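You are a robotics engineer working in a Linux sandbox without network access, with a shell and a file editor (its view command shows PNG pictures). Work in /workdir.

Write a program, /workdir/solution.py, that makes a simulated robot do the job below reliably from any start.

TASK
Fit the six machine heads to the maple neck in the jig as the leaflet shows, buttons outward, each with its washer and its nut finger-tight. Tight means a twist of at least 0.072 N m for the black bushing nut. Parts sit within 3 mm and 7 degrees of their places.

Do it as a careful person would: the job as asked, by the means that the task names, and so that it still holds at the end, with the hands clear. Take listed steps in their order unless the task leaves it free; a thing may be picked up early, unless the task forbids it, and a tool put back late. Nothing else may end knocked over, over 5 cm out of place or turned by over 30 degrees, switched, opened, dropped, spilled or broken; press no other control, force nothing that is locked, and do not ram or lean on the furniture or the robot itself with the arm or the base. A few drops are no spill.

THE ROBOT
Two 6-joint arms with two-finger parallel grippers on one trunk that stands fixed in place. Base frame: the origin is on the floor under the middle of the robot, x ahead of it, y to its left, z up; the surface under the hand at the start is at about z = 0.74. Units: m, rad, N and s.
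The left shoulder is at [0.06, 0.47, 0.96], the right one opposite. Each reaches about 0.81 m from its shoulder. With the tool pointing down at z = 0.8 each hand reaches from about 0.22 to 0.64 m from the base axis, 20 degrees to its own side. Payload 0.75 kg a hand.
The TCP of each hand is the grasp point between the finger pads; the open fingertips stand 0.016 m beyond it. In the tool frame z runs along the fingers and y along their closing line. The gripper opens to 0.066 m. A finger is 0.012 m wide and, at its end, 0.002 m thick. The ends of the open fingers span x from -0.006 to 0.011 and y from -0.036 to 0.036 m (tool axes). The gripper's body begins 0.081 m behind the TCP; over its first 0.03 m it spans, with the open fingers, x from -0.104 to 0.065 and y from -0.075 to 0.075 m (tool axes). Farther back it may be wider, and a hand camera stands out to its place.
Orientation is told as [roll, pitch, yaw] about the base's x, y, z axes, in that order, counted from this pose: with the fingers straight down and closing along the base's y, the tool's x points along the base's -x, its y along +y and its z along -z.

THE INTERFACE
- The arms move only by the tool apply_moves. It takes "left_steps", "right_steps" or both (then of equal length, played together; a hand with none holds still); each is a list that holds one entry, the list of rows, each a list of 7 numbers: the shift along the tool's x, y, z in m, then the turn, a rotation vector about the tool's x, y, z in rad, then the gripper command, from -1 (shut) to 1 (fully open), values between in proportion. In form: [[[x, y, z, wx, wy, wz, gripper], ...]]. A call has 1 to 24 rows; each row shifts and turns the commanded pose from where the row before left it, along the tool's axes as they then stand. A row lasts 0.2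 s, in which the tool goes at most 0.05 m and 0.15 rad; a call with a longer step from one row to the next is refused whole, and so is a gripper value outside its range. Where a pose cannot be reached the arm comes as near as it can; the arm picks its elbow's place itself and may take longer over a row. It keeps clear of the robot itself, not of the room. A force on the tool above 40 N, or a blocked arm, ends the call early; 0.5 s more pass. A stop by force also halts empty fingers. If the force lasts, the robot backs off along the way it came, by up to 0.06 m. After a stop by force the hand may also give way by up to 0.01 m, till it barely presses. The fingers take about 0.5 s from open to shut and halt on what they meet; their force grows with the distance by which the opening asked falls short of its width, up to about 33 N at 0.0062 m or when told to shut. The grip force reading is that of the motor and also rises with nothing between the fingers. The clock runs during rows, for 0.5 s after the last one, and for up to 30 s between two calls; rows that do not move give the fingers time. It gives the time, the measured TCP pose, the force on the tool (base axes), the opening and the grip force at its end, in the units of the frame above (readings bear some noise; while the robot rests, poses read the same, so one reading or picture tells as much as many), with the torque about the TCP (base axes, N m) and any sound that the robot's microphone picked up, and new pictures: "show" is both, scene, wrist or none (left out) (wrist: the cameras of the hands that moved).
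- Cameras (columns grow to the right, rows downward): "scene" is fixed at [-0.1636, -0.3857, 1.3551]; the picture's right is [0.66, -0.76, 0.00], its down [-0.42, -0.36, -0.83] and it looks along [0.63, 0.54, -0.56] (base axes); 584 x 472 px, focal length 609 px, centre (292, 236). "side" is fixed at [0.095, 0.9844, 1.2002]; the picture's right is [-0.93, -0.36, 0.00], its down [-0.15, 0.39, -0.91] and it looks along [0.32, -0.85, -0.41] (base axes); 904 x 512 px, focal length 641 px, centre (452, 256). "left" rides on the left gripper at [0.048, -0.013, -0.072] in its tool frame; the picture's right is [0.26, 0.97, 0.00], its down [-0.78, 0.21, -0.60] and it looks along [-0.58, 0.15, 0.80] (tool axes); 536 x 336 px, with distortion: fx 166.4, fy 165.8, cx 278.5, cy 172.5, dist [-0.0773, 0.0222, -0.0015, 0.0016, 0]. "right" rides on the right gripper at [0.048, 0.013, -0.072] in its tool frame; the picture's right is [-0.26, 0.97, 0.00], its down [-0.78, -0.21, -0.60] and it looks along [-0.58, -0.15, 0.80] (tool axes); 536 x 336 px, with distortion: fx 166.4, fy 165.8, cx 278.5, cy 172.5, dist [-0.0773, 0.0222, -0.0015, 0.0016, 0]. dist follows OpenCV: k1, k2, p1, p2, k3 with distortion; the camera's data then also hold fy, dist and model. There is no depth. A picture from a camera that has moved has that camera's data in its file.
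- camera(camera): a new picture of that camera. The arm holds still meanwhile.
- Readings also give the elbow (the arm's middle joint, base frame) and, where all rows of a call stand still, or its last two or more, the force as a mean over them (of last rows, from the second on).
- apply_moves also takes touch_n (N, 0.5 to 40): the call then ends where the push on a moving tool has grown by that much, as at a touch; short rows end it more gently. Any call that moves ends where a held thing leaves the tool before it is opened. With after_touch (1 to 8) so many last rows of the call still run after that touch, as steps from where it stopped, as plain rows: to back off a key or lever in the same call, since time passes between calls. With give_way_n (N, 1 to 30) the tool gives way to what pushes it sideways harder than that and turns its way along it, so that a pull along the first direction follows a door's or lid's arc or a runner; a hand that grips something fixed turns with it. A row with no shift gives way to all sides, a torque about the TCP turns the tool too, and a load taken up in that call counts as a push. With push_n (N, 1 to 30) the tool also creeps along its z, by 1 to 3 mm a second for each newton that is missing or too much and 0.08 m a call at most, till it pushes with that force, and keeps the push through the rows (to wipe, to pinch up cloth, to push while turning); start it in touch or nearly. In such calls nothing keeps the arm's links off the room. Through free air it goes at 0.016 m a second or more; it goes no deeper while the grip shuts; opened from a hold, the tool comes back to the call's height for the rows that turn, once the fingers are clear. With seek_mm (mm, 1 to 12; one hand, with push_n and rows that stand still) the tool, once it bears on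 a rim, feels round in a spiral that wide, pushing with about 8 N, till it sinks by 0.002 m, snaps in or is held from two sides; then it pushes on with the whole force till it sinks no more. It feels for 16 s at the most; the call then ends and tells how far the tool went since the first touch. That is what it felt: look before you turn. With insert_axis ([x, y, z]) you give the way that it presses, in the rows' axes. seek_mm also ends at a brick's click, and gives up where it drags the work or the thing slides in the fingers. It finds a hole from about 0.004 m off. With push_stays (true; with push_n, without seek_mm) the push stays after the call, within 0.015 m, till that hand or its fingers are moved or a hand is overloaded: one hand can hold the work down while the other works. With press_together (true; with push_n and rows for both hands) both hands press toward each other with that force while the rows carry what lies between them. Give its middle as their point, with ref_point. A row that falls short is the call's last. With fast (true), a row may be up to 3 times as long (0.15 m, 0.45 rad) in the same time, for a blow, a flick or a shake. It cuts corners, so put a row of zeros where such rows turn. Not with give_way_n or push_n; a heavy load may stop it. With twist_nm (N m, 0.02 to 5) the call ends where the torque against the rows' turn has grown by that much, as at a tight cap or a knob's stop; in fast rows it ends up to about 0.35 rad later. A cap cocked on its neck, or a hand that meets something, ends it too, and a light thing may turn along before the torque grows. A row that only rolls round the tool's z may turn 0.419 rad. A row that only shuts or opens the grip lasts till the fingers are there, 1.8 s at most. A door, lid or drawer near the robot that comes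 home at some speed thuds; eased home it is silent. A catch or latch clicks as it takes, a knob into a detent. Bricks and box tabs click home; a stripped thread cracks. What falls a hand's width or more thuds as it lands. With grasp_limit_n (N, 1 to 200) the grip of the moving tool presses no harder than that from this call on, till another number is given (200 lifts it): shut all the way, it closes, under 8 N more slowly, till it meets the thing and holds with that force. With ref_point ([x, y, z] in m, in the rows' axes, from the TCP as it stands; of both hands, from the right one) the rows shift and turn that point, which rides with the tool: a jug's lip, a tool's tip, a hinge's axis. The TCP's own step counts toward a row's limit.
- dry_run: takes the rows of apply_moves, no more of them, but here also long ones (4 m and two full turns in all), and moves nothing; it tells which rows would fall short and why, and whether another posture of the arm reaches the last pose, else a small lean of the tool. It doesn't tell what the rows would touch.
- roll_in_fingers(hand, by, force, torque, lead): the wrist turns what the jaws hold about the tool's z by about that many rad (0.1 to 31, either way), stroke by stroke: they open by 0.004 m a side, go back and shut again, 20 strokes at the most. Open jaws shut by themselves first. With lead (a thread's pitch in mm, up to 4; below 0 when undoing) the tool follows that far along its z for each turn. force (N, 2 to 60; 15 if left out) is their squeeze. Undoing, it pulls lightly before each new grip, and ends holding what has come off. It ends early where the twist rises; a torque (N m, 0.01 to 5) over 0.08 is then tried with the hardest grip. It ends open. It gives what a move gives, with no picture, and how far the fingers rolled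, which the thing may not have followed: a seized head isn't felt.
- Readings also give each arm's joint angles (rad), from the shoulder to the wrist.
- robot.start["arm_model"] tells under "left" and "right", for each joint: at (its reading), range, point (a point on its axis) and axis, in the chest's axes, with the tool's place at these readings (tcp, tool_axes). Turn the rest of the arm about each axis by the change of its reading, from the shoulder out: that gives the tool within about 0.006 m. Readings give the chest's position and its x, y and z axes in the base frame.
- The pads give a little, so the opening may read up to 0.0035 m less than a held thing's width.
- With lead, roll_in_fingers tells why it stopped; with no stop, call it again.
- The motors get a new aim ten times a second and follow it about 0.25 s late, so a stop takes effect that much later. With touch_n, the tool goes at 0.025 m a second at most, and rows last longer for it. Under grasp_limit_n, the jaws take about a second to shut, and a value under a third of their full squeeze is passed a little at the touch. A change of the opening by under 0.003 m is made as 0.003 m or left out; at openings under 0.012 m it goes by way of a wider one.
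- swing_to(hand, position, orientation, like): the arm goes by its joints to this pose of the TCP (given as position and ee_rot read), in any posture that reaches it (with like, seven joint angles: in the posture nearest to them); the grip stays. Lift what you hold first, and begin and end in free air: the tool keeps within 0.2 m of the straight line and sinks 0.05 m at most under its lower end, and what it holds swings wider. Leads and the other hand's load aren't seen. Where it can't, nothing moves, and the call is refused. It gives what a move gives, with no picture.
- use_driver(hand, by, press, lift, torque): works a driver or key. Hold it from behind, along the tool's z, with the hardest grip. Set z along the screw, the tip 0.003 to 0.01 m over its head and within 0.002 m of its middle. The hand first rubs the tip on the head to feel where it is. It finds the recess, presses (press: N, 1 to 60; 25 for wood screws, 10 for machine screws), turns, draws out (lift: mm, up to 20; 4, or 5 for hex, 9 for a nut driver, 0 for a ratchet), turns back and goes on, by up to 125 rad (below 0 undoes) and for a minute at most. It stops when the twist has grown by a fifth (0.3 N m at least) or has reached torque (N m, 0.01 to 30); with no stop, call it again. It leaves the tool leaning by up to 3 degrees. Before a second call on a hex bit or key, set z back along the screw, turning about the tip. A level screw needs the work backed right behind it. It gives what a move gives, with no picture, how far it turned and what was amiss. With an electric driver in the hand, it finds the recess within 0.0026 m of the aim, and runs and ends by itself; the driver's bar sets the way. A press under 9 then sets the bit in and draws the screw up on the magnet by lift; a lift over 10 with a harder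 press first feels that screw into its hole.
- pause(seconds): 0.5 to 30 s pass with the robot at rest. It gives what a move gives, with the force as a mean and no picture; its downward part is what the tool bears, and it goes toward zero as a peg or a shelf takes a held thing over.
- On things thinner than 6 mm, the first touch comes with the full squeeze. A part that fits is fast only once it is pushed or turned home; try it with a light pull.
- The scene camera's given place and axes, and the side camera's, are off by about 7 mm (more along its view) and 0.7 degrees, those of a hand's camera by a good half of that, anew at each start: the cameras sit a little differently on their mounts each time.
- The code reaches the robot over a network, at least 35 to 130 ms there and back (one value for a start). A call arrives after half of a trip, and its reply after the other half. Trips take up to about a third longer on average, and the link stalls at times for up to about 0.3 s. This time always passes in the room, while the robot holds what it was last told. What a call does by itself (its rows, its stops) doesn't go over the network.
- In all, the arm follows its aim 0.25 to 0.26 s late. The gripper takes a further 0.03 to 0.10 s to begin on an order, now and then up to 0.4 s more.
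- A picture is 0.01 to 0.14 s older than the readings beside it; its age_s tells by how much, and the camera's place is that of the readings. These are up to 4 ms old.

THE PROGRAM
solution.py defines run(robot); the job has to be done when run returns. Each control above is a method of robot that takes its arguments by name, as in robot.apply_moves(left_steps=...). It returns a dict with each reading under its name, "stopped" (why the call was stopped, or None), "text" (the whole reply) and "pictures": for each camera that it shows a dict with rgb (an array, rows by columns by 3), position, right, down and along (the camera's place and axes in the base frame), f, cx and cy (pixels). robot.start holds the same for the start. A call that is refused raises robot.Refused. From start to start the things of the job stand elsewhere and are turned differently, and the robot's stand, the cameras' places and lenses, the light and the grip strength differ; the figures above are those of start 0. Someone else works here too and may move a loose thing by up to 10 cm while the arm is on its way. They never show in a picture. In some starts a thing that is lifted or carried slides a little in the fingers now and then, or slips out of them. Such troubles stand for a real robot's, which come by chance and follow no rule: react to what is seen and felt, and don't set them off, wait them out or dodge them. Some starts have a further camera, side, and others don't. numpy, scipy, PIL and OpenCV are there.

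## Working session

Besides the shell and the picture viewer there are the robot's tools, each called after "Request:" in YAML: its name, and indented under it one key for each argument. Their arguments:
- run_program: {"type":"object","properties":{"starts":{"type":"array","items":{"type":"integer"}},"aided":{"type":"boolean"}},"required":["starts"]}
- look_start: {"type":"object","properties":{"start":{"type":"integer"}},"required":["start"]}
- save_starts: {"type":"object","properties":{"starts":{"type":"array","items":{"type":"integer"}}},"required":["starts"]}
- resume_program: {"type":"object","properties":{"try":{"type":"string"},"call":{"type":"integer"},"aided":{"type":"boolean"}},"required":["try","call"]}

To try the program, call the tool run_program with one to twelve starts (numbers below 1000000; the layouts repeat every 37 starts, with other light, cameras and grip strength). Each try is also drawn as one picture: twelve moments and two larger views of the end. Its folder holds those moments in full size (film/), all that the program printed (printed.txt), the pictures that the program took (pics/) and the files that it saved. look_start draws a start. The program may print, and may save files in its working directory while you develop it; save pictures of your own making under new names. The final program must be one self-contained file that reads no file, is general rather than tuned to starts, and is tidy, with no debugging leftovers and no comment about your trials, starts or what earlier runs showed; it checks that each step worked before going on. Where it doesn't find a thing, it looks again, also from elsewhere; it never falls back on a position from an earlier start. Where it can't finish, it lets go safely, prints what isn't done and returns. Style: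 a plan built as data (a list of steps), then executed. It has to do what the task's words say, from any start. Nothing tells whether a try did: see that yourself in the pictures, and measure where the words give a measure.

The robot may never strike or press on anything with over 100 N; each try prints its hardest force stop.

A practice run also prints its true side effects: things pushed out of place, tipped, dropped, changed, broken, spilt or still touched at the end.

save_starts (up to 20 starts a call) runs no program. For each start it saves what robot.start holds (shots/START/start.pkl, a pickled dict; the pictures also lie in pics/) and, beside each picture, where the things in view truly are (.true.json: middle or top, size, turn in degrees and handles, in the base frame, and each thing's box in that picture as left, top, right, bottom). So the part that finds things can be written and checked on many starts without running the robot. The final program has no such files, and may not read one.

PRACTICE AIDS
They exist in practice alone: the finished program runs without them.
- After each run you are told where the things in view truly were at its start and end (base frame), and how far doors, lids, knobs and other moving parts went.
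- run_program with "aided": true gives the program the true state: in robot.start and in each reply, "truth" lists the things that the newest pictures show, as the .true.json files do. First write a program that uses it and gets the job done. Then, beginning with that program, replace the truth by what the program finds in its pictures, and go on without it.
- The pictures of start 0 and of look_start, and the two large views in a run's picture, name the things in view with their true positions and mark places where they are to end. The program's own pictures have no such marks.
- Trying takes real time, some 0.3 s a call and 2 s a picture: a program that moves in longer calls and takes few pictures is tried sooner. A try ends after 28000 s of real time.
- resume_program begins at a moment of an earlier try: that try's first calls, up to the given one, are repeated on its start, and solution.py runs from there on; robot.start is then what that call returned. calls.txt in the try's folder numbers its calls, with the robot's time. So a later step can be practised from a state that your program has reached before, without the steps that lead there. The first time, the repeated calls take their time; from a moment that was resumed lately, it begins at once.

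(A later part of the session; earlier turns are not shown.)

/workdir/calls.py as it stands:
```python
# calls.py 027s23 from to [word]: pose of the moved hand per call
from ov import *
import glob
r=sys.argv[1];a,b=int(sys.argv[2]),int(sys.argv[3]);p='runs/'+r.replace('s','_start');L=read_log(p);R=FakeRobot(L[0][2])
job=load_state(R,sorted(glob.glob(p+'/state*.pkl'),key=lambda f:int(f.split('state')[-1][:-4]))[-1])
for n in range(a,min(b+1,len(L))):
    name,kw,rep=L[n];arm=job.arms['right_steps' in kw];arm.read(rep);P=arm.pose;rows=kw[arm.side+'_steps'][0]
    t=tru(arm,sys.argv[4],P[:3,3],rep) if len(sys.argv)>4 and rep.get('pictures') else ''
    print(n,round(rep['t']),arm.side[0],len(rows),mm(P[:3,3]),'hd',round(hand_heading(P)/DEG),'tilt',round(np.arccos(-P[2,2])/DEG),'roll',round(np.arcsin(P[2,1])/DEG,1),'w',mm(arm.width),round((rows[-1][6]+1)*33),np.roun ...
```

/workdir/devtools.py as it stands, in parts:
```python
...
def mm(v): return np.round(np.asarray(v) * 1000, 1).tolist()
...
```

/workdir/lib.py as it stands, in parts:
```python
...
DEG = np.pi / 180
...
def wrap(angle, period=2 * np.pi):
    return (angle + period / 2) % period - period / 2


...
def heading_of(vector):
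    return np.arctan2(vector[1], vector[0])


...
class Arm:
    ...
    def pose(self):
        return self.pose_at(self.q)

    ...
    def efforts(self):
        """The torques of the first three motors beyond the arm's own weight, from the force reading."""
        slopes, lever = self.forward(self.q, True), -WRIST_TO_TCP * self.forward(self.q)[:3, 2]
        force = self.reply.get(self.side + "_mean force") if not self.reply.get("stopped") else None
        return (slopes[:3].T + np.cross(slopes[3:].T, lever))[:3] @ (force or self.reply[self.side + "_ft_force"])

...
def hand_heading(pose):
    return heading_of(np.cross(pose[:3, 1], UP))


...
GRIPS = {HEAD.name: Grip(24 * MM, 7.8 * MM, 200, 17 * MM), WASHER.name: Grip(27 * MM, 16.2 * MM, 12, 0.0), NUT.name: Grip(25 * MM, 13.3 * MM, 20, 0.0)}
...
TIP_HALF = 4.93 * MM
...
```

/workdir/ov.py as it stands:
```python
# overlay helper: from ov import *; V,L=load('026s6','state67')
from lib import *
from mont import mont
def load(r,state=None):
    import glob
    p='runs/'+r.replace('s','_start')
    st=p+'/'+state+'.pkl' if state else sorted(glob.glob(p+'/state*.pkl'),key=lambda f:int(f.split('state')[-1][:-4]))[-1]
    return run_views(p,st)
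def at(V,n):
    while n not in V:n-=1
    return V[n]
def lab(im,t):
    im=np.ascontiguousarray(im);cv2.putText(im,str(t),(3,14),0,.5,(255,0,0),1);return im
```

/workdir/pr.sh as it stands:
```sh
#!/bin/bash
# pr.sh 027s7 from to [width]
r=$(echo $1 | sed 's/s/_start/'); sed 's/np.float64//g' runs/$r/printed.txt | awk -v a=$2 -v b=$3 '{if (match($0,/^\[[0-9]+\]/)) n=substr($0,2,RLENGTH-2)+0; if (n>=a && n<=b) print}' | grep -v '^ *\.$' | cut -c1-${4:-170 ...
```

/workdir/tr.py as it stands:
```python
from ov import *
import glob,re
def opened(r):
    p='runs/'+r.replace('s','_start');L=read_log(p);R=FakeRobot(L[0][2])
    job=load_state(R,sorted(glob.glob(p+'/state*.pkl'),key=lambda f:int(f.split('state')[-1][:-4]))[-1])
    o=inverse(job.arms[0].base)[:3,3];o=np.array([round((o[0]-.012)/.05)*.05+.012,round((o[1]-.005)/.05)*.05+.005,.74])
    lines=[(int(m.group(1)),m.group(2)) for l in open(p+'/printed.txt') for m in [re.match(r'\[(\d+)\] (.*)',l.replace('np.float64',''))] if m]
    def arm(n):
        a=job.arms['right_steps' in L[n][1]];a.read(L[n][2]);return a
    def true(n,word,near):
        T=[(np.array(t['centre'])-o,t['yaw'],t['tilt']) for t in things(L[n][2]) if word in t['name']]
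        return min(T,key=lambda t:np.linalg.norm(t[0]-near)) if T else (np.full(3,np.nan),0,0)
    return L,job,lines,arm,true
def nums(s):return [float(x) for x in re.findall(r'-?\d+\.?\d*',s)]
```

```bash
cd /workdir && ./pr.sh 028s3 335 430 170; python3 calls.py 028s3 414 428 washer
```

```text
[339]   touch [-2.3, -0.9, -0.5] [-0.2 -3.8 -3.4]
[340]   touch [-2.2, -0.9, -0.5] [ 0.3 -5.4 -4. ]
[340]   near [-0.1, -0.3, -0.0] 1.0
[346]   touch [-1.5, -1.7, -0.5] [-0.3 -6.9 -3.9]
[346]   near [0.4, -0.1, 0.0] 0.98
[351]   touch [-1.1, -1.6, -0.2] [ 0.1 -6.3 -2.3]
[351]   near [0.1, 0.1, 0.0] 0.89
[352]   gripped 15.9 [-2.0, 0.7, -0.2] [-2.0, -4.2, -0.5]
[354]   in hand [0.7, 0.1, -0.0] [-0.  2. -0.] 0.89 15.9 [21.0, -42.9, 71.9] ([17.6, -47.3, 72.8], 66.0, 0)
[356]   over [-1.9, -1.2, 51.9] [-0.  -1.4 -0.3] ([16.6, -47.3, 52.8], 66.0, 0)
[362]   centred [-0.3, 0.2, 53.1] [ 0.2 -1.5 -0.7] 15.9 ([17.7, -46.3, 53.8], 66.0, 0)
[365]   on post washer [-0.3, 0.0, 38.5] -18 0.93 ([17.7, -46.3, 39.8], 66.0, 0)
[365] == fit washer 2 800 real 803
[365] carry washer 0.6 right 12 0 45 [-194.1, 23.4, 0.3] [22.0, 0.0, 38.0]
[368]   hover [0.0, 1.1, -0.0] 0.99 0.98 ([-196.1, 22.6, 0.8], 88.0, 0)
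[375]   touch [0.4, -0.1, -0.1] [ 0.5 -4.9 -1. ]
[375]   near [-0.1, -0.1, -0.0] 0.94
[376]   gripped 15.9 [4.5, 0.0, -0.0] [4.9, 1.3, -0.2]
[380]   in hand [4.5, 0.2, 0.0] [ 0. -3. -0.] 0.86 15.9 [25.4, 4.1, 74.9] ([22.5, -1.4, 76.8], 110.0, 1)
[388]   over [-0.2, -0.5, 54.4] [-0.  -1.1 -0. ] ([18.4, -5.3, 56.8], 110.0, 1)
[390]   centred [0.3, 0.2, 54.7] [ 0.3  2.8 -0.3] 15.9 ([19.4, -4.3, 56.8], 110.0, 1)
[393]   on post washer [-0.7, -0.3, 38.4] 1 0.9 ([19.4, -4.3, 39.8], 110.0, 0)
[393] == fit washer 3 838 real 837
[393] carry washer 0.9 left 18 15 -60 [-122.7, 243.1, 0.1] [22.0, 42.0, 38.0]
[398]   hover [0.0, 0.4, -0.0] 0.97 1.0 ([-120.1, 242.3, 0.8], 124.0, 0)
[404]   touch [0.8, -0.7, 0.0] [ 0.1 -4.2 -1.5]
[404]   near [-0.2, 0.1, -0.0] 0.97
[405]   gripped 15.9 [5.7, 1.0, -0.2] [6.2, -0.6, -0.3]
[409]   in hand [0.8, -0.1, -0.0] [ 0.  3. -0.] 0.86 15.5 [23.7, 42.7, 75.3] ([22.2, 37.6, 75.8], 69.0, 0)
[417]   over [-2.8, 2.5, 40.6] [ 0.1  0.1 -1.2] ([20.2, 37.7, 39.8], 68.0, 0)
[423]   centred [-3.4, 3.1, 44.1] [0.1 0.9 2. ] 7.8 ([20.2, 37.7, 42.8], 68.0, 2)
fit washer 3: the washer slipped out of the fingers
[423] == recover 884 real 884
recover: the left arm was stopped on its way: stopped in row 6 (left hand): the arm was blocked; the commanded pose is now the measured one
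[425] == recover 887 real 893
recover: the left arm was stopped on its way: stopped in row 6 (left hand): the arm was blocked; the commanded pose is now the measured one
[427] == recover 890 real 900
recover: the washer slipped out of the fingers
[428] == stand clear 893 real 911
Not done: fit washer 3, fit washer 4, fit washer 5, fit washer 6, start nut 1, tighten nut 1, start nut 2, tighten nut 2, start nut 3, tighten nut 3, start nut 4, tighten
414 876 l 1 [24.7, 39.6, 48.0] hd -45 tilt 17 roll 0.3 w 15.5 0 [ 0.2 -1.8  0.3]    
415 877 l 1 [21.6, 42.3, 42.0] hd -45 tilt 16 roll 0.3 w 7.8 0 [0.6 0.7 0.5]  stopped in row 1 (left hand): the held thing left the tool; the commanded pose is now the   
416 878 l 1 [22.7, 41.3, 41.7] hd -45 tilt 16 roll 0.7 w 7.8 0 [-0.3 -7.1 -2.4]    
417 879 l 4 [22.6, 41.2, 42.0] hd -45 tilt 16 roll 0.9 w 7.8 0 [ 0.1  0.1 -1.2]    
418 880 l 1 [22.5, 41.4, 42.2] hd -45 tilt 16 roll 0.2 w 7.8 0 [-0.1  3.6 -0. ]    
419 881 l 1 [22.4, 41.9, 44.2] hd -45 tilt 16 roll 0.4 w 7.8 0 [0.2 5.9 1.4]    
420 882 l 1 [22.9, 41.4, 46.7] hd -45 tilt 16 roll 0.5 w 7.8 0 [-0.5  7.3  1.9]    
421 882 l 1 [23.1, 41.3, 47.2] hd -45 tilt 17 roll 0.6 w 7.8 0 [0.2 7.9 1. ]    
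422 883 l 1 [23.4, 41.1, 47.6] hd -45 tilt 17 roll 0.6 w 7.8 0 [0.2 9.3 1.5]    
423 884 l 1 [22.0, 41.8, 45.5] hd -45 tilt 16 roll 0.6 w 7.8 0 [0.1 0.9 2. ]  stopped in row 1 (left hand): the force on the tool passed its limit at 40 N (the readings  
424 886 l 3 [18.6, 45.6, 60.7] hd -45 tilt 15 roll 0.8 w 7.8 0 [-0.4  6.   2.5]    
425 887 l 11 [9.6, 32.6, 72.0] hd -52 tilt 17 roll 2.5 w 8.1 0 [-0.7  0.3  1.6] P stopped in row 6 (left hand): the arm was blocked; the commanded pose is now the measured   ([8.0, 27.9, 69.8], 66.0, 12)
426 888 l 2 [8.4, 34.3, 74.3] hd -52 tilt 16 roll 2.5 w 7.8 0 [-0.4  3.3  1. ]    
427 890 l 11 [10.3, 27.5, 73.4] hd -53 tilt 17 roll 2.8 w 7.8 0 [-0.3 -0.5  1.3] P stopped in row 6 (left hand): the arm was blocked; the commanded pose is now the measured   ([8.9, 23.9, 71.8], 59.0, 12)
428 893 l 13 [-101.8, -60.3, 41.0] hd -64 tilt 20 roll -0.7 w 7.8 0 [  0.4 -11.4  -4.7] P   ([-105.6, -61.0, 38.8], 42.0, 4)
```

```bash
cd /workdir && python3 calls.py 028s3 405 416 washer; python3 calls.py 028s3 376 391 washer;  python3 calls.py 028s3 352 363 washer
```

```text
405 862 l 1 [-117.3, 245.7, 1.6] hd 15 tilt 18 roll 0.0 w 15.9 0 [ 0.3 -5.6 -1.4]    
406 863 l 3 [-117.6, 245.5, 30.1] hd 15 tilt 18 roll -0.0 w 15.9 0 [-0.1  2.4  0.2]    
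407 867 l 16 [-98.0, 39.6, 29.5] hd -45 tilt 18 roll -0.4 w 15.5 0 [ 0.1 -1.1  1. ]    
408 868 l 3 [-99.0, 40.9, 76.7] hd -45 tilt 18 roll -0.3 w 15.5 0 [0.6 3.  1.4]    
409 872 l 16 [27.2, 39.5, 76.8] hd -45 tilt 18 roll -0.3 w 15.5 0 [ 0.  -1.1  1. ] P   ([22.2, 37.6, 75.8], 69.0, 0)
410 873 l 3 [26.1, 35.9, 67.0] hd -45 tilt 19 roll -0.4 w 15.5 0 [-0.2 -1.8 -0.8]    
411 874 l 1 [25.5, 39.3, 61.1] hd -45 tilt 18 roll 0.3 w 15.5 0 [-0.6 -1.3  0.6]    
412 874 l 1 [24.5, 38.6, 56.2] hd -45 tilt 18 roll -0.0 w 15.5 0 [-0.  -1.4  0.7]    
413 875 l 1 [23.9, 40.6, 50.2] hd -45 tilt 17 roll 0.3 w 15.5 0 [ 0.5 -1.5  0.6]    
414 876 l 1 [24.7, 39.6, 48.0] hd -45 tilt 17 roll 0.3 w 15.5 0 [ 0.2 -1.8  0.3]    
415 877 l 1 [21.6, 42.3, 42.0] hd -45 tilt 16 roll 0.3 w 7.8 0 [0.6 0.7 0.5]  stopped in row 1 (left hand): the held thing left the tool; the commanded pose is now the   
416 878 l 1 [22.7, 41.3, 41.7] hd -45 tilt 16 roll 0.7 w 7.8 0 [-0.3 -7.1 -2.4]    
376 817 r 1 [-189.4, 23.1, 0.8] hd 0 tilt 12 roll -0.2 w 15.9 0 [ 0.1 -5.9 -1.9]    
377 818 r 3 [-190.0, 23.0, 32.6] hd 0 tilt 12 roll -0.1 w 15.9 0 [-0.1  2.6  1.4]    
378 822 r 14 [-95.3, 1.3, 30.5] hd 45 tilt 12 roll 0.0 w 15.9 0 [-0.4 -1.1  1.3]    
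379 823 r 3 [-95.2, -0.1, 79.1] hd 45 tilt 12 roll -0.1 w 15.9 0 [-0.1  2.4  1.5]    
380 827 r 16 [25.4, 3.9, 75.8] hd 45 tilt 12 roll -0.1 w 15.9 0 [ 0.  -1.4  0.9] P   ([22.5, -1.4, 76.8], 110.0, 1)
381 828 r 3 [23.4, 2.0, 67.1] hd 45 tilt 13 roll -0.0 w 15.9 0 [-0.1  2.6 -0.8]    
382 829 r 1 [23.3, 0.8, 66.3] hd 45 tilt 13 roll -0.3 w 15.9 0 [ 0.4  2.4 -0.5]    
383 829 r 1 [23.8, 1.1, 67.7] hd 45 tilt 13 roll -0.3 w 15.9 0 [0.3 3.1 1.2]    
384 830 r 1 [24.0, 1.5, 69.8] hd 45 tilt 13 roll -0.3 w 15.9 0 [0.4 2.3 0.4]    
385 831 r 1 [25.7, 2.6, 73.2] hd 45 tilt 13 roll -0.3 w 15.9 0 [0.4 2.7 1.6]    
386 832 r 1 [24.0, 1.7, 73.0] hd 45 tilt 13 roll -0.1 w 15.9 0 [ 0.1 -1.2  0.4]    
387 833 r 1 [24.5, 2.6, 71.8] hd 45 tilt 13 roll -0.1 w 15.9 0 [ 0.1 -1.2 -0.1]    
388 834 r 4 [21.8, -0.8, 55.3] hd 45 tilt 12 roll -0.2 w 15.9 0 [-0.  -1.1 -0. ]    
389 835 r 1 [22.3, -0.2, 51.5] hd 45 tilt 12 roll -0.2 w 15.9 0 [-0.1 -1.   1.3]    
390 835 r 1 [22.3, -0.1, 55.6] hd 45 tilt 12 roll -0.2 w 15.9 0 [ 0.3  2.8 -0.3]    
391 836 r 1 [21.3, -1.1, 56.2] hd 45 tilt 12 roll -0.2 w 27.0 27 [ 0.   2.9 -0.6]    
352 784 r 1 [-30.0, -119.8, -0.5] hd 38 tilt 0 roll 0.1 w 15.9 0 [ 0.5 -6.9 -3.2]    
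353 786 r 5 [-30.5, -120.9, 73.6] hd 38 tilt 1 roll -0.1 w 15.9 0 [0.2 2.9 1.5]    
354 789 r 16 [19.1, -44.9, 71.7] hd 45 tilt 1 roll 0.1 w 15.9 0 [ 0.1 -1.1 -0.9] P   ([17.6, -47.3, 72.8], 66.0, 0)
355 790 r 2 [21.0, -42.8, 64.0] hd 45 tilt 0 roll -0.1 w 15.9 0 [ 0.2 -1.1 -0.9]    
356 792 r 4 [18.2, -45.2, 51.7] hd 45 tilt 1 roll -0.1 w 15.9 0 [-0.  -1.4 -0.3]    
357 792 r 1 [19.0, -45.2, 50.8] hd 45 tilt 1 roll -0.3 w 15.9 0 [-0.   2.4  0.9]    
358 793 r 1 [20.2, -42.9, 53.2] hd 45 tilt 0 roll -0.3 w 15.9 0 [-0.2  2.8  0.9]    
359 794 r 1 [20.6, -43.4, 53.6] hd 45 tilt 0 roll -0.5 w 15.9 0 [0.1 2.6 0.1]    
360 795 r 1 [20.5, -43.6, 53.5] hd 45 tilt 0 roll -0.5 w 15.9 0 [ 0.2  2.1 -0.5]    
361 796 r 1 [19.7, -44.4, 54.9] hd 45 tilt 1 roll -0.5 w 15.9 0 [0.1 1.6 1.3]    
362 796 r 1 [19.8, -43.8, 52.8] hd 45 tilt 1 roll -0.4 w 15.9 0 [ 0.2 -1.5 -0.7]    
363 797 r 1 [19.5, -43.8, 51.4] hd 45 tilt 1 roll -0.4 w 27.0 27 [ 0.1 -1.5 -0.1]    
```

```bash
cd /workdir && cat > t74.py <<'E'
"""height track before a setback"""
from tr import *
for spec in sys.argv[1:]:
    r,ns=spec.split(':');L,job,lines,arm,true=opened(r)
    for n in map(int,ns.split(',')):
        print(r,n,' '.join(f"{arm(k).pose[2,3]*1e3:.0f}/{arm(k).width*1e3:.0f}{'P' if L[k][2].get('pictures') else ''}{'!' if L[k][2]['stopped'] else ''}" for k in range(n-19,n+1)),mm(arm(n).pose[:2,3]))
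E
python3 t74.py 028s17:365,375,409 028s22:342,469,539 028s23:618 028s25:342,554 028s27:370,482,508,572 028s36:350,366,439
```

```text
028s17 365 262/66 261/66 133/66P 137/66P 262/66 122/27 31/27P 23/27 10/27 5/27 3/27 3/27P 2/12 4/27 98/66 117/66P 258/66 261/66 117/66 117/66P [-113.0, 126.7]
028s17 375 3/27 3/27P 2/12 4/27 98/66 117/66P 258/66 261/66 117/66 117/66P 263/66 32/27 29/27P 21/27 9/27 5/27 5/27 2/27 2/27P 2/16 [-64.9, -118.3]
028s17 409 3/27P 3/16 51/16 34/16 71/16 73/16P 66/16 62/16 60/16 59/16 52/16 50/16 49/16 44/8! 46/8 51/8 57/8 57/8 57/8 58/8 [26.5, -39.3]
028s22 342 88/16 59/16 57/16 55/16 56/16 52/27 76/27 76/27P 116/27 261/27 261/27 171/27 31/27P 22/27 12/27 4/27 7/27 3/27 3/27P 3/16 [-185.6, -126.5]
028s22 469 57/16 54/16 54/16 53/16 54/16 54/27 76/27 76/27P 116/27 261/27 261/27 31/27 28/27P 22/27 12/27 4/27 4/27 2/26 1/27P 1/16 [-146.8, 127.1]
028s22 539 118/66P 262/66 143/66 118/66P 119/66P 117/66P 261/66 143/66 116/66P 31/27P 21/27 12/27 6/27 2/27 2/27P 2/16 29/16 32/16 78/16 78/16P [-17.4, 40.3]
028s23 618 56/12 54/12 48/12 47/12 42/12 42/12 52/12 74/27 75/27P 115/27 262/27 262/27 133/26 33/26P 25/26 12/26 7/26 3/26 3/26P 3/16 [-154.1, 255.8]
028s25 342 4/28P 5/28 8/28 7/28 8/28 4/27 4/28P 7/28 5/28 6/28 4/27 4/27P 4/0 4/26 5/64! 115/66P 257/66 259/66 133/66 115/66P [-77.8, 57.2]
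028s25 554 55/16 56/16 59/16 55/16 57/16 58/27 75/27 76/27P 116/27 260/27 263/27 98/27 29/27P 24/27 11/27 3/27 4/27 2/27 2/26P 2/16 [-147.0, 61.2]
028s27 370 57/16 59/16 52/16 52/16 53/26 72/26 73/26P 114/26 256/26 260/26 148/27 32/27P 23/27 11/27 7/27 7/27 7/27 4/27 4/27P 4/16 [-120.1, -57.5]
028s27 482 74/26 74/26P 115/26 261/26 261/26 76/27 35/27P 31/27 19/27 13/27 13/27 13/27 13/27 10/27 10/27P 10/24 9/28 97/66 117/66P 119/66P [-117.0, 124.3]
028s27 508 3/27P 3/0 3/27 114/27 257/27 260/27 116/66P 261/66 135/66 117/66P 261/66 261/66 67/27 30/27P 24/27 11/27 6/27 3/27 3/26P 3/16 [-111.1, -58.3]
028s27 572 10/27P 10/16 32/16 32/16 77/16 78/16P 69/16 60/16 56/16 50/16 49/16 43/11! 43/11 44/10 44/10 46/10 50/10 50/10 55/10 55/10 [-19.9, 40.5]
028s36 350 33/27P 26/27 11/27 4/27 5/27 9/27 5/27 4/27P 4/27P 4/0 4/27 115/27 252/27 262/27 126/66 117/66P 261/66 261/66 125/66 117/66P [-86.8, 50.8]
028s36 366 261/66 261/66 125/66 117/66P 262/66 261/66 113/27 32/27P 99/66 119/66P 117/66P 33/27 32/27P 25/27 13/27 6/27 7/27 3/27 3/27P 3/16 [-0.9, -111.3]
028s36 439 3/27P 3/16 34/16 33/16 77/16 79/16P 71/16 65/16 60/16 61/16 55/16 52/16 50/5! 50/5 50/5 50/5 50/5 50/5 50/5 51/5 [21.8, 41.6]
```

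```bash
cd /workdir && for x in 028s22:342 028s22:469 028s23:618 028s25:554 028s27:370 028s27:508 028s36:366 028s17:375; do r=${x%:*}; n=${x#*:}; echo "--- $x"; ./pr.sh $r $((n-3)) $((n+9)) 150 | grep -v "==\|looked" | head -6; python3 calls.py $r $n $((n+3)) washer | cut -c1-190; done
```

```text
--- 028s22:342
[341]   touch [-1.1, 1.5, 0.6] [-0.6 -5.7 -3.9]
[341]   near [-0.1, -0.0, -0.0] 0.92
[342]   gripped 15.6 [3.9, 1.2, 1.1] [2.5, -0.4, 1.8]
fit washer 2: the washer slipped out of the fingers
[346] LOST washer [24.8, -1.2, 76.3] ([30.5, -40.2, 40.7], 65.0, 0)
342 758 l 1 [-185.6, -126.5, 2.6] hd -98 tilt 24 roll -0.1 w 15.6 0 [-0.1 -5.2 -2.9]    
343 760 l 4 [-187.5, -122.9, 24.8] hd -97 tilt 24 roll -0.5 w 0.0 0 [ 0.1 -0.3  0.7]  stopped in row 3 (left hand): the held thing left the tool; the commanded pose is now the   
344 763 l 14 [-100.1, -1.5, 29.3] hd -45 tilt 24 roll -0.4 w 0.0 0 [ 0.4  2.4 -1. ]    
345 764 l 3 [-100.8, -0.8, 74.3] hd -45 tilt 23 roll -0.3 w 0.0 0 [-0.1  2.8  1.3]    
--- 028s22:469
[468]   touch [-0.2, 1.0, 0.4] [-0.3 -3.4 -0.8]
[468]   near [0.0, -0.2, -0.0] 0.84
[469]   gripped 15.6 [3.9, -1.2, 0.6] [2.9, -0.5, 0.9]
fit washer 5: the washer slipped out of the fingers
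[473] LOST washer [-20.4, -0.8, 75.3] ([-13.5, -40.3, 40.7], 111.0, 0)
469 953 l 1 [-146.8, 127.1, 1.4] hd 0 tilt 12 roll 0.3 w 15.6 0 [ 0.1 -3.1 -1. ]    
470 955 l 3 [-149.6, 129.1, 30.6] hd 0 tilt 11 roll 0.6 w 0.7 0 [-0.   0.3  0.7]  stopped in row 3 (left hand): the held thing left the tool; the commanded pose is now the   
471 958 l 13 [-98.8, 1.5, 25.0] hd -45 tilt 11 roll 0.6 w 0.7 0 [ 0.4 -1.5  0.9]    
472 960 l 4 [-99.9, 3.0, 73.8] hd -45 tilt 10 roll 0.7 w 0.7 0 [0.1 3.  1.4]    
--- 028s23:618
[617]   touch [0.4, 0.2, 0.2] [-0.3 -5.  -0.8]
[617]   near [0.1, 0.3, -0.0] 0.96
[618]   gripped 15.9 [5.0, -0.3, 0.2] [4.6, -1.6, 0.3]
fit washer 6: the washer slipped out of the fingers
[623] LOST washer [-17.7, 40.6, 79.0] ([16.9, 42.4, 39.1], 109.0, 0)
618 1310 l 1 [-154.1, 255.8, 3.3] hd -112 tilt 42 roll -0.0 w 15.9 0 [-0.3 -4.6 -1.7]    
619 1311 l 3 [-153.6, 255.1, 30.3] hd -112 tilt 42 roll -0.1 w 15.9 0 [-0.   3.  -0.3]    
620 1317 l 24 [-92.4, 103.5, 28.1] hd -62 tilt 32 roll 3.7 w 15.9 0 [-0.3 -1.1  1. ]    
621 1319 l 6 [-99.0, 38.5, 34.1] hd -53 tilt 42 roll -0.1 w 15.9 0 [-0.3 -2.   0.4]    
--- 028s25:554
[553]   touch [-0.5, 0.6, 0.2] [ 0.2 -4.2 -1.8]
[553]   near [-0.7, -0.0, -0.0] 0.6
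[554]   gripped 15.6 [4.5, -0.5, 0.5] [4.0, 0.2, 0.8]
fit washer 5: the left arm was stopped on its way: stopped in row 3 (left hand): the held thing left the tool; the commanded pose is now the measured 
[558] LOST washer [-72.9, -2.5, 77.4] ([-22.9, -43.9, 39.5], 23.0, 0)
554 1140 l 1 [-147.0, 61.2, 2.4] hd -8 tilt 24 roll 0.0 w 15.6 0 [ 0.2 -4.  -1.5]    
555 1142 l 3 [-146.8, 63.0, 30.8] hd -8 tilt 24 roll 0.2 w 15.6 0 [-0.2  2.4 -0.7]    
556 1145 l 12 [-98.5, -0.3, 31.8] hd -45 tilt 24 roll 0.3 w 15.6 0 [-0.  -1.6  1. ]    
557 1146 l 3 [-98.9, 2.1, 75.9] hd -45 tilt 23 roll 0.6 w 15.6 0 [-0.1  3.5  1.9]    
--- 028s27:370
[369]   touch [0.1, 1.1, 0.6] [ 0.4 -5.7 -1.8]
[369]   near [0.3, -0.1, -0.0] 0.93
[370]   gripped 15.8 [4.6, -0.9, 1.0] [4.4, 0.8, 1.2]
fit washer 2: the washer slipped out of the fingers
[374] LOST washer [23.5, -1.7, 78.2] ([22.7, -34.7, 40.0], 55.0, 0)
370 808 l 1 [-120.1, -57.5, 3.5] hd -30 tilt 36 roll 0.1 w 15.8 0 [ 0.3 -5.2 -2.1]    
371 809 l 3 [-119.9, -56.8, 29.4] hd -30 tilt 36 roll 0.6 w 0.0 0 [0.1 0.1 0.3]  stopped in row 3 (left hand): the held thing left the tool; the commanded pose is now the   
372 811 l 6 [-97.1, 0.1, 29.3] hd -37 tilt 35 roll 0.3 w 0.0 0 [ 1.   2.9 -0.7]    
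373 812 l 5 [-98.9, 0.2, 111.5] hd -37 tilt 35 roll 0.3 w 0.0 0 [-0.1  2.9  1.2]    
--- 028s27:508
[507]   touch [1.0, -0.9, 0.4] [-0.  -4.1 -1.9]
[507]   near [-0.2, -0.2, -0.0] 1.0
[508]   gripped 15.6 [4.7, 1.3, 0.6] [4.1, 1.3, 1.1]
fit washer 5: the washer slipped out of the fingers
[512] LOST washer [-18.4, 0.6, 78.8] ([-21.3, -35.9, 40.0], 66.0, 0)
508 1069 r 1 [-111.1, -58.3, 2.9] hd 82 tilt 30 roll 0.0 w 15.6 0 [-0.  -4.5 -1.7]    
509 1070 r 3 [-112.4, -60.4, 29.7] hd 83 tilt 29 roll 0.3 w 0.0 0 [-0.4 -0.1 -0. ]  stopped in row 3 (right hand): the held thing left the tool; the commanded pose is now the  
510 1074 r 17 [-98.3, 2.4, 31.4] hd 45 tilt 30 roll 0.5 w 0.0 0 [-0.7 -1.3  0.8]    
511 1076 r 3 [-98.1, 2.2, 76.3] hd 45 tilt 29 roll 0.6 w 0.0 0 [0.1 2.8 1.2]    
--- 028s36:366
[365]   touch [0.1, 0.1, 0.4] [-0.2 -4.9 -0.7]
[365]   near [0.2, -0.4, -0.0] 1.0
[366]   gripped 15.8 [5.5, -0.1, 0.0] [5.7, 0.7, -0.0]
fit washer 2: the washer slipped out of the fingers
[368] LOST washer [22.8, 4.4, 74.6] ([24.1, -31.9, 39.9], 61.0, 0)
[375] carry washer 2.5 left 36 30 -67 [-99.1, 98.8, -0.7] [22.0, 0.0, 38.0]
366 834 r 1 [-0.9, -111.3, 3.4] hd 75 tilt 36 roll -0.1 w 15.8 0 [-0.1 -4.5 -1.5]    
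367 836 r 5 [-2.7, -111.0, 47.9] hd 76 tilt 36 roll 0.0 w 0.0 0 [0.3 0.5 0. ]  stopped in row 4 (right hand): the held thing left the tool; the commanded pose is now the  
368 840 r 18 [22.8, 4.4, 74.6] hd 45 tilt 36 roll 0.6 w 0.0 0 [ 0.1 -1.4  0.7] P   ([24.1, -31.9, 39.9], 61.0, 0)
369 841 r 1 [23.4, 3.9, 74.6] hd 45 tilt 36 roll 0.7 w 27.0 27 [-0.3 -1.4  0.5]    
--- 028s17:375
[374]   touch [-1.3, -0.6, 0.3] [-0.  -5.9 -3. ]
[374]   near [0.2, -0.1, -0.0] 1.0
[375]   gripped 15.8 [4.0, -1.0, 0.7] [3.6, 0.5, 1.0]
fit washer 1: the washer slipped out of the fingers
[379] LOST washer [24.6, -41.7, 76.5] ([-67.6, -113.1, 0.5], 82.0, 0)
[383] carry washer 1.6 right 30 52 -15 [-98.3, 107.1, -0.7] [22.0, -42.0, 38.0]
375 859 r 1 [-64.9, -118.3, 2.4] hd 60 tilt 24 roll -0.3 w 15.8 0 [-0.2 -4.8 -2.4]    
376 860 r 3 [-67.5, -118.9, 29.2] hd 60 tilt 24 roll 0.1 w 0.0 0 [ 0.2 -0.4 -0.4]  stopped in row 3 (right hand): the held thing left the tool; the commanded pose is now the  
377 864 r 13 [-98.8, -39.5, 30.1] hd 38 tilt 24 roll -0.1 w 0.0 0 [-0.4 -1.7  0.9]    
378 865 r 3 [-98.3, -38.8, 77.4] hd 37 tilt 23 roll -0.1 w 0.0 0 [0.2 2.5 0.9]    
```

```bash
cd /workdir && cat > t75.py <<'E'
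"""flat part grips: touch height, width, outcome"""
from tr import *
word=sys.argv[1]
for r in sys.argv[2:]:
    L,job,lines,arm,true=opened(r);kind=None
    for n,l in lines:
        if l.startswith('carry'):kind=l.split()[1];carry=l
        if l.strip().startswith('gripped') and kind==word and l.startswith(' '):
            a=arm(n);T=a.pose;tilt=np.arccos(-T[2,2]);low=T[2,3]-TIP_HALF*np.sin(tilt);q=a.q.copy();e=a.efforts();w=a.width;hd=hand_heading(T);roll=np.arcsin(T[2,1])
            b=arm(n-1);T0=b.pose;e0=b.efforts();low0=T0[2,3]-TIP_HALF*np.sin(tilt)
            m=max(k for k in range(n) if L[k][2].get('pictures'));p,_,tl=true(m,word,T0[:3,3])
            ws=[arm(k).width for k in range(n+1,min(n+5,len(L)))];rad=wrap(hd-heading_of(T[:3,3]-a.root))
            ok='ok  ' if min(ws[:3])>.012 and abs(w-GRIPS[word].width)<.002 else 'MISS' if abs(w-GRIPS[word].width)>.002 else 'SLIP'
            if 1:print(r[3:],n,ok,a.side[0],f"tilt {tilt/DEG:2.0f} rad {rad/DEG:4.0f} roll {roll/DEG:4.1f} low {low0*1e3:4.1f} {low*1e3:4.1f} z {p[2]*1e3:.0f} el {q[2]:.2f} e {e0[1]:.1f} {e[1]:.1f} w {w*1e3:.1f} {ws[0]*1e3:.1f} {ws[2]*1e3:.1f} held",nums(l)[1:3])
E
python3 t75.py washer 028s{3,6,9,17,22,23,25,27,36} > /tmp/w28.txt; python3 t75.py washer 027s{4,11,12,17,20,22,25,27,31} > /tmp/w27.txt; awk '{print $3}' /tmp/w27.txt | sort | uniq -c;  awk '{print $3}' /tmp/w28.txt | sort | uniq -c; sort -k3,3 -k6,6n /tmp/w28.txt
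```

```text
     11 MISS
      7 SLIP
     55 ok
      8 MISS
      6 SLIP
     51 ok
s17 358 MISS r tilt 24 rad    0 roll  0.1 low  0.6  0.5 z 1 el 1.15 e -4.6 -4.9 w 12.2 27.0 65.9 held [4.6, -0.0]
s17 542 MISS r tilt 24 rad  -28 roll -0.2 low  7.3  7.7 z 9 el 1.51 e -3.8 -4.6 w 24.8 27.4 65.5 held [6.2, -1.7]
s27 478 MISS l tilt 24 rad   26 roll  0.9 low  7.7  7.8 z 9 el 1.60 e -4.1 -5.3 w 23.9 28.1 65.9 held [4.6, -0.9]
s25 335 MISS r tilt 30 rad  -32 roll  0.2 low  1.6  1.7 z 1 el 1.09 e -5.4 -4.7 w 0.0 25.5 66.0 held [7.1, -0.5]
s25 361 MISS r tilt 30 rad  -13 roll -0.2 low  1.8  1.5 z 1 el 1.32 e -4.4 -3.4 w 0.0 26.7 65.7 held [6.2, 0.6]
s27 490 MISS l tilt 30 rad    1 roll  0.1 low  0.4  0.4 z 1 el 1.09 e -4.0 -4.8 w 0.0 26.8 27.0 held [4.1, -0.4]
s36 340 MISS l tilt 36 rad   27 roll  0.4 low  0.6  0.6 z 1 el 1.15 e -5.4 -4.0 w 0.0 26.6 27.0 held [5.0, -1.3]
s36 473 MISS l tilt 36 rad    1 roll -0.9 low 10.0 10.3 z 1 el 0.79 e -14.3 -14.3 w 0.4 27.1 27.4 held [10.5, 4.2]
s22 469 SLIP l tilt 12 rad   48 roll  0.3 low  0.4  0.4 z 1 el 1.79 e -3.4 -3.1 w 15.6 0.7 0.7 held [3.9, -1.2]
s17 375 SLIP r tilt 24 rad   25 roll -0.3 low  0.3  0.4 z 1 el 1.61 e -5.9 -4.8 w 15.8 0.0 0.0 held [4.0, -1.0]
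s22 342 SLIP l tilt 24 rad  -31 roll -0.1 low  0.6  0.6 z 1 el 0.87 e -5.7 -5.2 w 15.6 0.0 0.0 held [3.9, 1.2]
s27 508 SLIP r tilt 30 rad   35 roll  0.0 low  0.4  0.5 z 1 el 1.45 e -4.1 -4.5 w 15.6 0.0 0.0 held [4.7, 1.3]
s27 370 SLIP l tilt 36 rad   24 roll  0.1 low  0.6  0.6 z 1 el 1.14 e -5.7 -5.2 w 15.8 0.0 0.0 held [4.6, -0.9]
s36 366 SLIP r tilt 36 rad   39 roll -0.1 low  0.3  0.4 z 1 el 1.25 e -4.9 -4.5 w 15.8 0.0 27.0 held [5.5, -0.1]
s3 352 ok   r tilt  0 rad   -1 roll  0.1 low -0.3 -0.5 z 1 el 1.43 e -6.3 -6.9 w 15.9 15.9 15.9 held [-2.0, 0.7]
s6 386 ok   r tilt  0 rad    4 roll -0.0 low -0.3 -0.4 z 1 el 1.70 e -4.4 -4.6 w 16.0 16.0 16.0 held [0.1, -0.3]
s22 555 ok   l tilt  6 rad   -2 roll  0.4 low -0.0  0.2 z 1 el 0.77 e -5.9 -6.8 w 15.6 15.6 15.6 held [3.3, -1.6]
s23 546 ok   r tilt  6 rad   -4 roll -0.1 low  0.2 -0.2 z 1 el 1.33 e -3.7 -4.4 w 15.9 15.9 15.9 held [2.0, -0.9]
s25 614 ok   r tilt  6 rad  129 roll -0.2 low  0.7  0.7 z 1 el 1.22 e -5.5 -6.5 w 15.9 15.6 15.6 held [3.2, 0.1]
s6 530 ok   r tilt 11 rad  124 roll  0.2 low -0.2 -0.2 z 1 el 1.33 e -4.1 -3.3 w 15.8 15.8 15.8 held [2.9, -1.0]
s22 438 ok   r tilt 12 rad   -2 roll  0.1 low -0.0  0.1 z 1 el 1.55 e -4.6 -5.1 w 15.8 15.8 15.8 held [4.4, 0.2]
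s22 494 ok   l tilt 12 rad   49 roll -0.0 low  0.2  0.2 z 1 el 1.80 e -4.6 -4.7 w 15.8 15.6 15.6 held [4.2, 0.5]
s3 376 ok   r tilt 12 rad  -64 roll -0.2 low -0.1 -0.2 z 1 el 1.48 e -4.9 -5.9 w 15.9 15.9 15.9 held [4.5, 0.0]
s6 415 ok   r tilt 12 rad   -1 roll -0.1 low -0.1  0.0 z 1 el 0.88 e -4.9 -4.2 w 15.8 15.8 15.8 held [4.3, -0.3]
s6 502 ok   r tilt 12 rad  121 roll -0.2 low -0.2 -0.2 z 1 el 1.13 e -4.2 -5.4 w 15.8 15.8 15.8 held [2.6, 1.0]
s22 314 ok   r tilt 18 rad   -2 roll  0.0 low  0.3  0.4 z 1 el 1.51 e -3.8 -4.4 w 15.8 15.6 15.6 held [5.5, 1.1]
s22 396 ok   l tilt 18 rad   48 roll  0.0 low  0.4  0.3 z 1 el 1.86 e -3.5 -4.4 w 15.6 15.6 15.6 held [5.2, 0.6]
s22 535 ok   l tilt 18 rad   -9 roll  0.1 low  0.5  0.6 z 1 el 0.72 e -5.8 -4.9 w 15.6 15.6 15.6 held [5.8, 0.1]
s23 436 ok   r tilt 18 rad   -9 roll  0.1 low  0.4  0.4 z 1 el 1.53 e -5.3 -5.7 w 15.9 15.9 15.9 held [4.1, -0.1]
s23 644 ok   r tilt 18 rad   -0 roll  0.2 low  0.4  0.3 z 1 el 1.25 e -4.7 -4.8 w 15.9 15.9 15.9 held [4.9, -0.5]
s25 635 ok   l tilt 18 rad    1 roll -0.1 low  0.3  0.4 z 1 el 1.10 e -4.5 -5.1 w 15.9 15.6 15.6 held [5.6, 0.4]
s27 451 ok   r tilt 18 rad   -8 roll  0.1 low  0.3  0.3 z 1 el 1.60 e -4.9 -5.4 w 15.8 15.6 15.6 held [4.3, -0.4]
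s27 554 ok   l tilt 18 rad   57 roll -0.1 low  8.4  8.4 z 9 el 1.39 e -4.0 -4.7 w 15.6 15.6 15.6 held [4.2, 0.9]
s3 405 ok   l tilt 18 rad   59 roll  0.0 low  0.0  0.1 z 1 el 2.07 e -4.2 -5.6 w 15.9 15.9 15.5 held [5.7, 1.0]
s6 458 ok   r tilt 18 rad  -19 roll -0.2 low  0.2 -0.1 z 1 el 0.82 e -4.3 -4.8 w 15.8 15.8 15.8 held [5.1, 0.6]
s9 384 ok   l tilt 18 rad   31 roll -0.1 low  0.6  0.6 z 1 el 1.61 e -5.5 -5.6 w 15.6 15.6 15.6 held [5.3, -0.1]
s9 447 ok   l tilt 18 rad  -29 roll  0.2 low  0.6  0.6 z 1 el 1.77 e -3.8 -4.6 w 15.8 15.8 15.8 held [6.0, -0.9]
s9 477 ok   l tilt 18 rad  -17 roll -0.0 low  0.6  0.8 z 1 el 0.72 e -5.4 -5.3 w 15.6 15.6 15.6 held [5.6, -0.8]
s17 425 ok   r tilt 24 rad   25 roll -0.2 low  0.5  0.3 z 1 el 1.60 e -4.6 -4.0 w 15.5 15.5 15.5 held [4.9, -0.2]
s17 493 ok   r tilt 24 rad  -32 roll -0.7 low  8.5  8.3 z 9 el 1.21 e -3.7 -5.6 w 15.5 15.5 15.5 held [3.9, 1.6]
s17 561 ok   r tilt 24 rad  -33 roll -1.0 low  8.5  8.3 z 9 el 1.64 e -4.7 -5.6 w 15.8 15.8 15.8 held [4.1, 0.7]
s22 365 ok   l tilt 24 rad   51 roll  0.0 low  0.5  0.5 z 1 el 1.84 e -4.4 -4.4 w 15.6 15.6 15.6 held [5.0, -0.8]
s23 473 ok   r tilt 24 rad  -43 roll -0.2 low  0.4  0.5 z 1 el 1.20 e -6.3 -5.5 w 15.7 15.7 15.7 held [4.3, 1.0]
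s25 554 ok   l tilt 24 rad   42 roll  0.0 low  0.2  0.4 z 1 el 1.54 e -4.2 -4.0 w 15.6 15.6 15.6 held [4.5, -0.5]
s25 579 ok   l tilt 24 rad   -3 roll  0.0 low  0.6  0.4 z 1 el 1.29 e -4.1 -4.5 w 15.6 15.6 15.6 held [4.6, -1.1]
s9 416 ok   l tilt 24 rad  -39 roll -0.0 low  0.8  0.7 z 1 el 1.82 e -2.7 -2.7 w 15.8 15.8 15.8 held [5.0, -0.2]
s23 585 ok   r tilt 25 rad    6 roll -0.1 low  0.3  0.5 z 1 el 0.81 e -6.4 -6.1 w 15.7 15.7 15.7 held [5.1, 0.0]
s25 470 ok   l tilt 25 rad  -52 roll -0.1 low  0.1  0.1 z 1 el 2.00 e -3.8 -4.3 w 15.6 15.6 15.6 held [5.9, -1.0]
s25 527 ok   r tilt 25 rad  -43 roll  0.4 low  1.5  1.5 z 1 el 1.24 e -4.5 -3.8 w 15.6 15.6 15.6 held [5.5, -0.2]
s17 391 ok   r tilt 30 rad   -0 roll  0.0 low  0.4  0.8 z 1 el 0.90 e -5.6 -4.5 w 15.5 15.5 15.5 held [6.0, 0.6]
s23 501 ok   r tilt 30 rad  -37 roll  0.1 low  0.7  0.4 z 1 el 1.86 e -3.1 -4.3 w 15.9 15.7 15.7 held [5.1, -0.4]
s25 389 ok   r tilt 30 rad  -14 roll  0.2 low  2.1  2.0 z 1 el 0.86 e -4.2 -4.3 w 15.6 15.6 15.6 held [5.4, 1.9]
s27 336 ok   r tilt 30 rad   -2 roll -0.0 low  0.8  0.7 z 1 el 1.16 e -3.1 -4.0 w 15.6 15.6 15.6 held [4.4, 1.4]
s27 424 ok   l tilt 30 rad   65 roll  0.0 low  0.4  0.4 z 1 el 1.74 e -3.4 -4.2 w 15.6 15.6 15.4 held [5.1, -0.3]
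s27 528 ok   l tilt 30 rad   30 roll  0.1 low  0.7  0.4 z 1 el 0.90 e -4.9 -5.6 w 15.8 15.8 15.8 held [4.4, -0.3]
s36 306 ok   r tilt 30 rad   22 roll -0.0 low  0.4  0.4 z 1 el 1.25 e -3.3 -4.4 w 15.8 15.6 15.6 held [5.1, -1.1]
s36 421 ok   l tilt 30 rad   39 roll  0.0 low  0.4  0.6 z 1 el 1.71 e -3.2 -3.8 w 15.8 15.8 15.8 held [5.1, 0.3]
s9 357 ok   l tilt 30 rad   37 roll -0.1 low  0.9  0.8 z 1 el 1.63 e -4.1 -4.1 w 15.6 15.6 15.6 held [5.5, -1.1]
s25 435 ok   l tilt 36 rad -121 roll  0.1 low  0.4  0.5 z 1 el 0.99 e -5.4 -5.2 w 15.9 15.9 15.9 held [5.2, -0.5]
s27 393 ok   l tilt 36 rad   37 roll  0.1 low  0.6  0.7 z 1 el 1.35 e -4.5 -4.7 w 15.8 15.8 15.8 held [5.3, -1.0]
s36 384 ok   l tilt 36 rad   71 roll -0.0 low  0.6  0.5 z 1 el 1.24 e -5.3 -5.3 w 15.8 15.6 15.6 held [5.5, 1.6]
s9 327 ok   l tilt 36 rad  -36 roll -0.1 low  0.9  0.9 z 1 el 1.49 e -3.9 -3.8 w 15.6 15.6 15.6 held [5.4, 0.4]
s23 618 ok   l tilt 42 rad  -71 roll -0.0 low  0.2 -0.0 z 1 el 1.69 e -5.0 -4.6 w 15.9 15.9 15.9 held [5.0, -0.3]
s36 501 ok   r tilt 48 rad   53 roll  0.2 low  0.5  0.2 z 1 el 1.11 e -5.1 -4.6 w 15.8 15.8 15.8 held [5.6, -0.5]
s36 558 ok   r tilt 48 rad  105 roll -0.1 low  0.6  0.3 z 1 el 1.06 e -5.1 -5.1 w 15.8 15.8 15.8 held [5.4, 0.3]
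```

```bash
cd /workdir && ./pr.sh 028s31 38 82 200 | grep -v "touch\|   \[" ; ./pr.sh 028s31 255 345 260 | grep -v "touch\|   \[\|neck" | head -24
```

```text
[39] neck [123.0, 20.0, 0.0] [123.7, 20.7, -0.1, -2.4, 0.4, 39.6] 0.97
[39] survey [0, 0, 0] []
[39] == make room round the jig 154 real 243
[39] == keep the neck off the plate 154 real 245
[39] == seat machine head 1 154 real 245
[39] carry machine head 1.9 left 30 423 -108 [-78.3, 344.2, -0.8] [22.0, 0.0, 12.0]
[42]   hover [-0.8, 0.5, 0.0] 0.82 0.85 ([-94.0, 369.9, 23.5], 18.0, 0)
[47]   gripped 7.8 [10.1, -1.5, 17.0] [10.1, -1.2, 16.9]
[48]   in hand [0.0, 0.1, 0.0] [1. 1. 1.] 0.98 7.8 [-80.3, 345.6, 12.9] ([-95.0, 370.9, 38.5], 17.0, 0)
[51]   at seat [21.5, 0.4, 11.9] 0.93 [0.0, 0.1, 0.1] 7.8 ([27.5, 12.4, 63.5], -90.0, 1)
[65] == seat machine head 2 238 real 313
[65] carry machine head 1.0 left 18 52 -92 [-114.9, 447.2, -0.1] [22.0, 42.0, 12.0]
[69]   hover [0.2, 0.2, 0.0] 0.82 0.9 ([-126.3, 472.5, 23.5], 1.0, 0)
[74]   gripped 7.8 [4.8, 0.7, 17.5] [5.4, 1.3, 17.0]
[75]   in hand [-0.6, 0.1, -0.1] [ 0.  1. -1.] 0.97 7.8 [-115.6, 446.3, 13.4] ([-127.3, 471.5, 37.5], 2.0, 0)
seat machine head 2: the machine head slipped out of the fingers
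[78] == recover 270 real 337
[78] LOST machine head [21.8, 41.6, 61.0] ([31.5, 12.4, 35.5], -90.0, 0)
[266]   shows machine head [-22.0, 42.0] 0.8 ([-44.0, 53.5, 35.5], 90.0, 0)
[266] == seat machine head 6 659 real 652
[281] survey [1, 0, 0] []
[299] survey [1, 0, 0] []
[312] survey [1, 0, 0] []
seat machine head 6: no machine head is found within reach
[312] == recover 870 real 915
[312] == seat machine head 6 870 real 915
[326] survey [1, 0, 0] []
[344] survey [1, 0, 0] []
```

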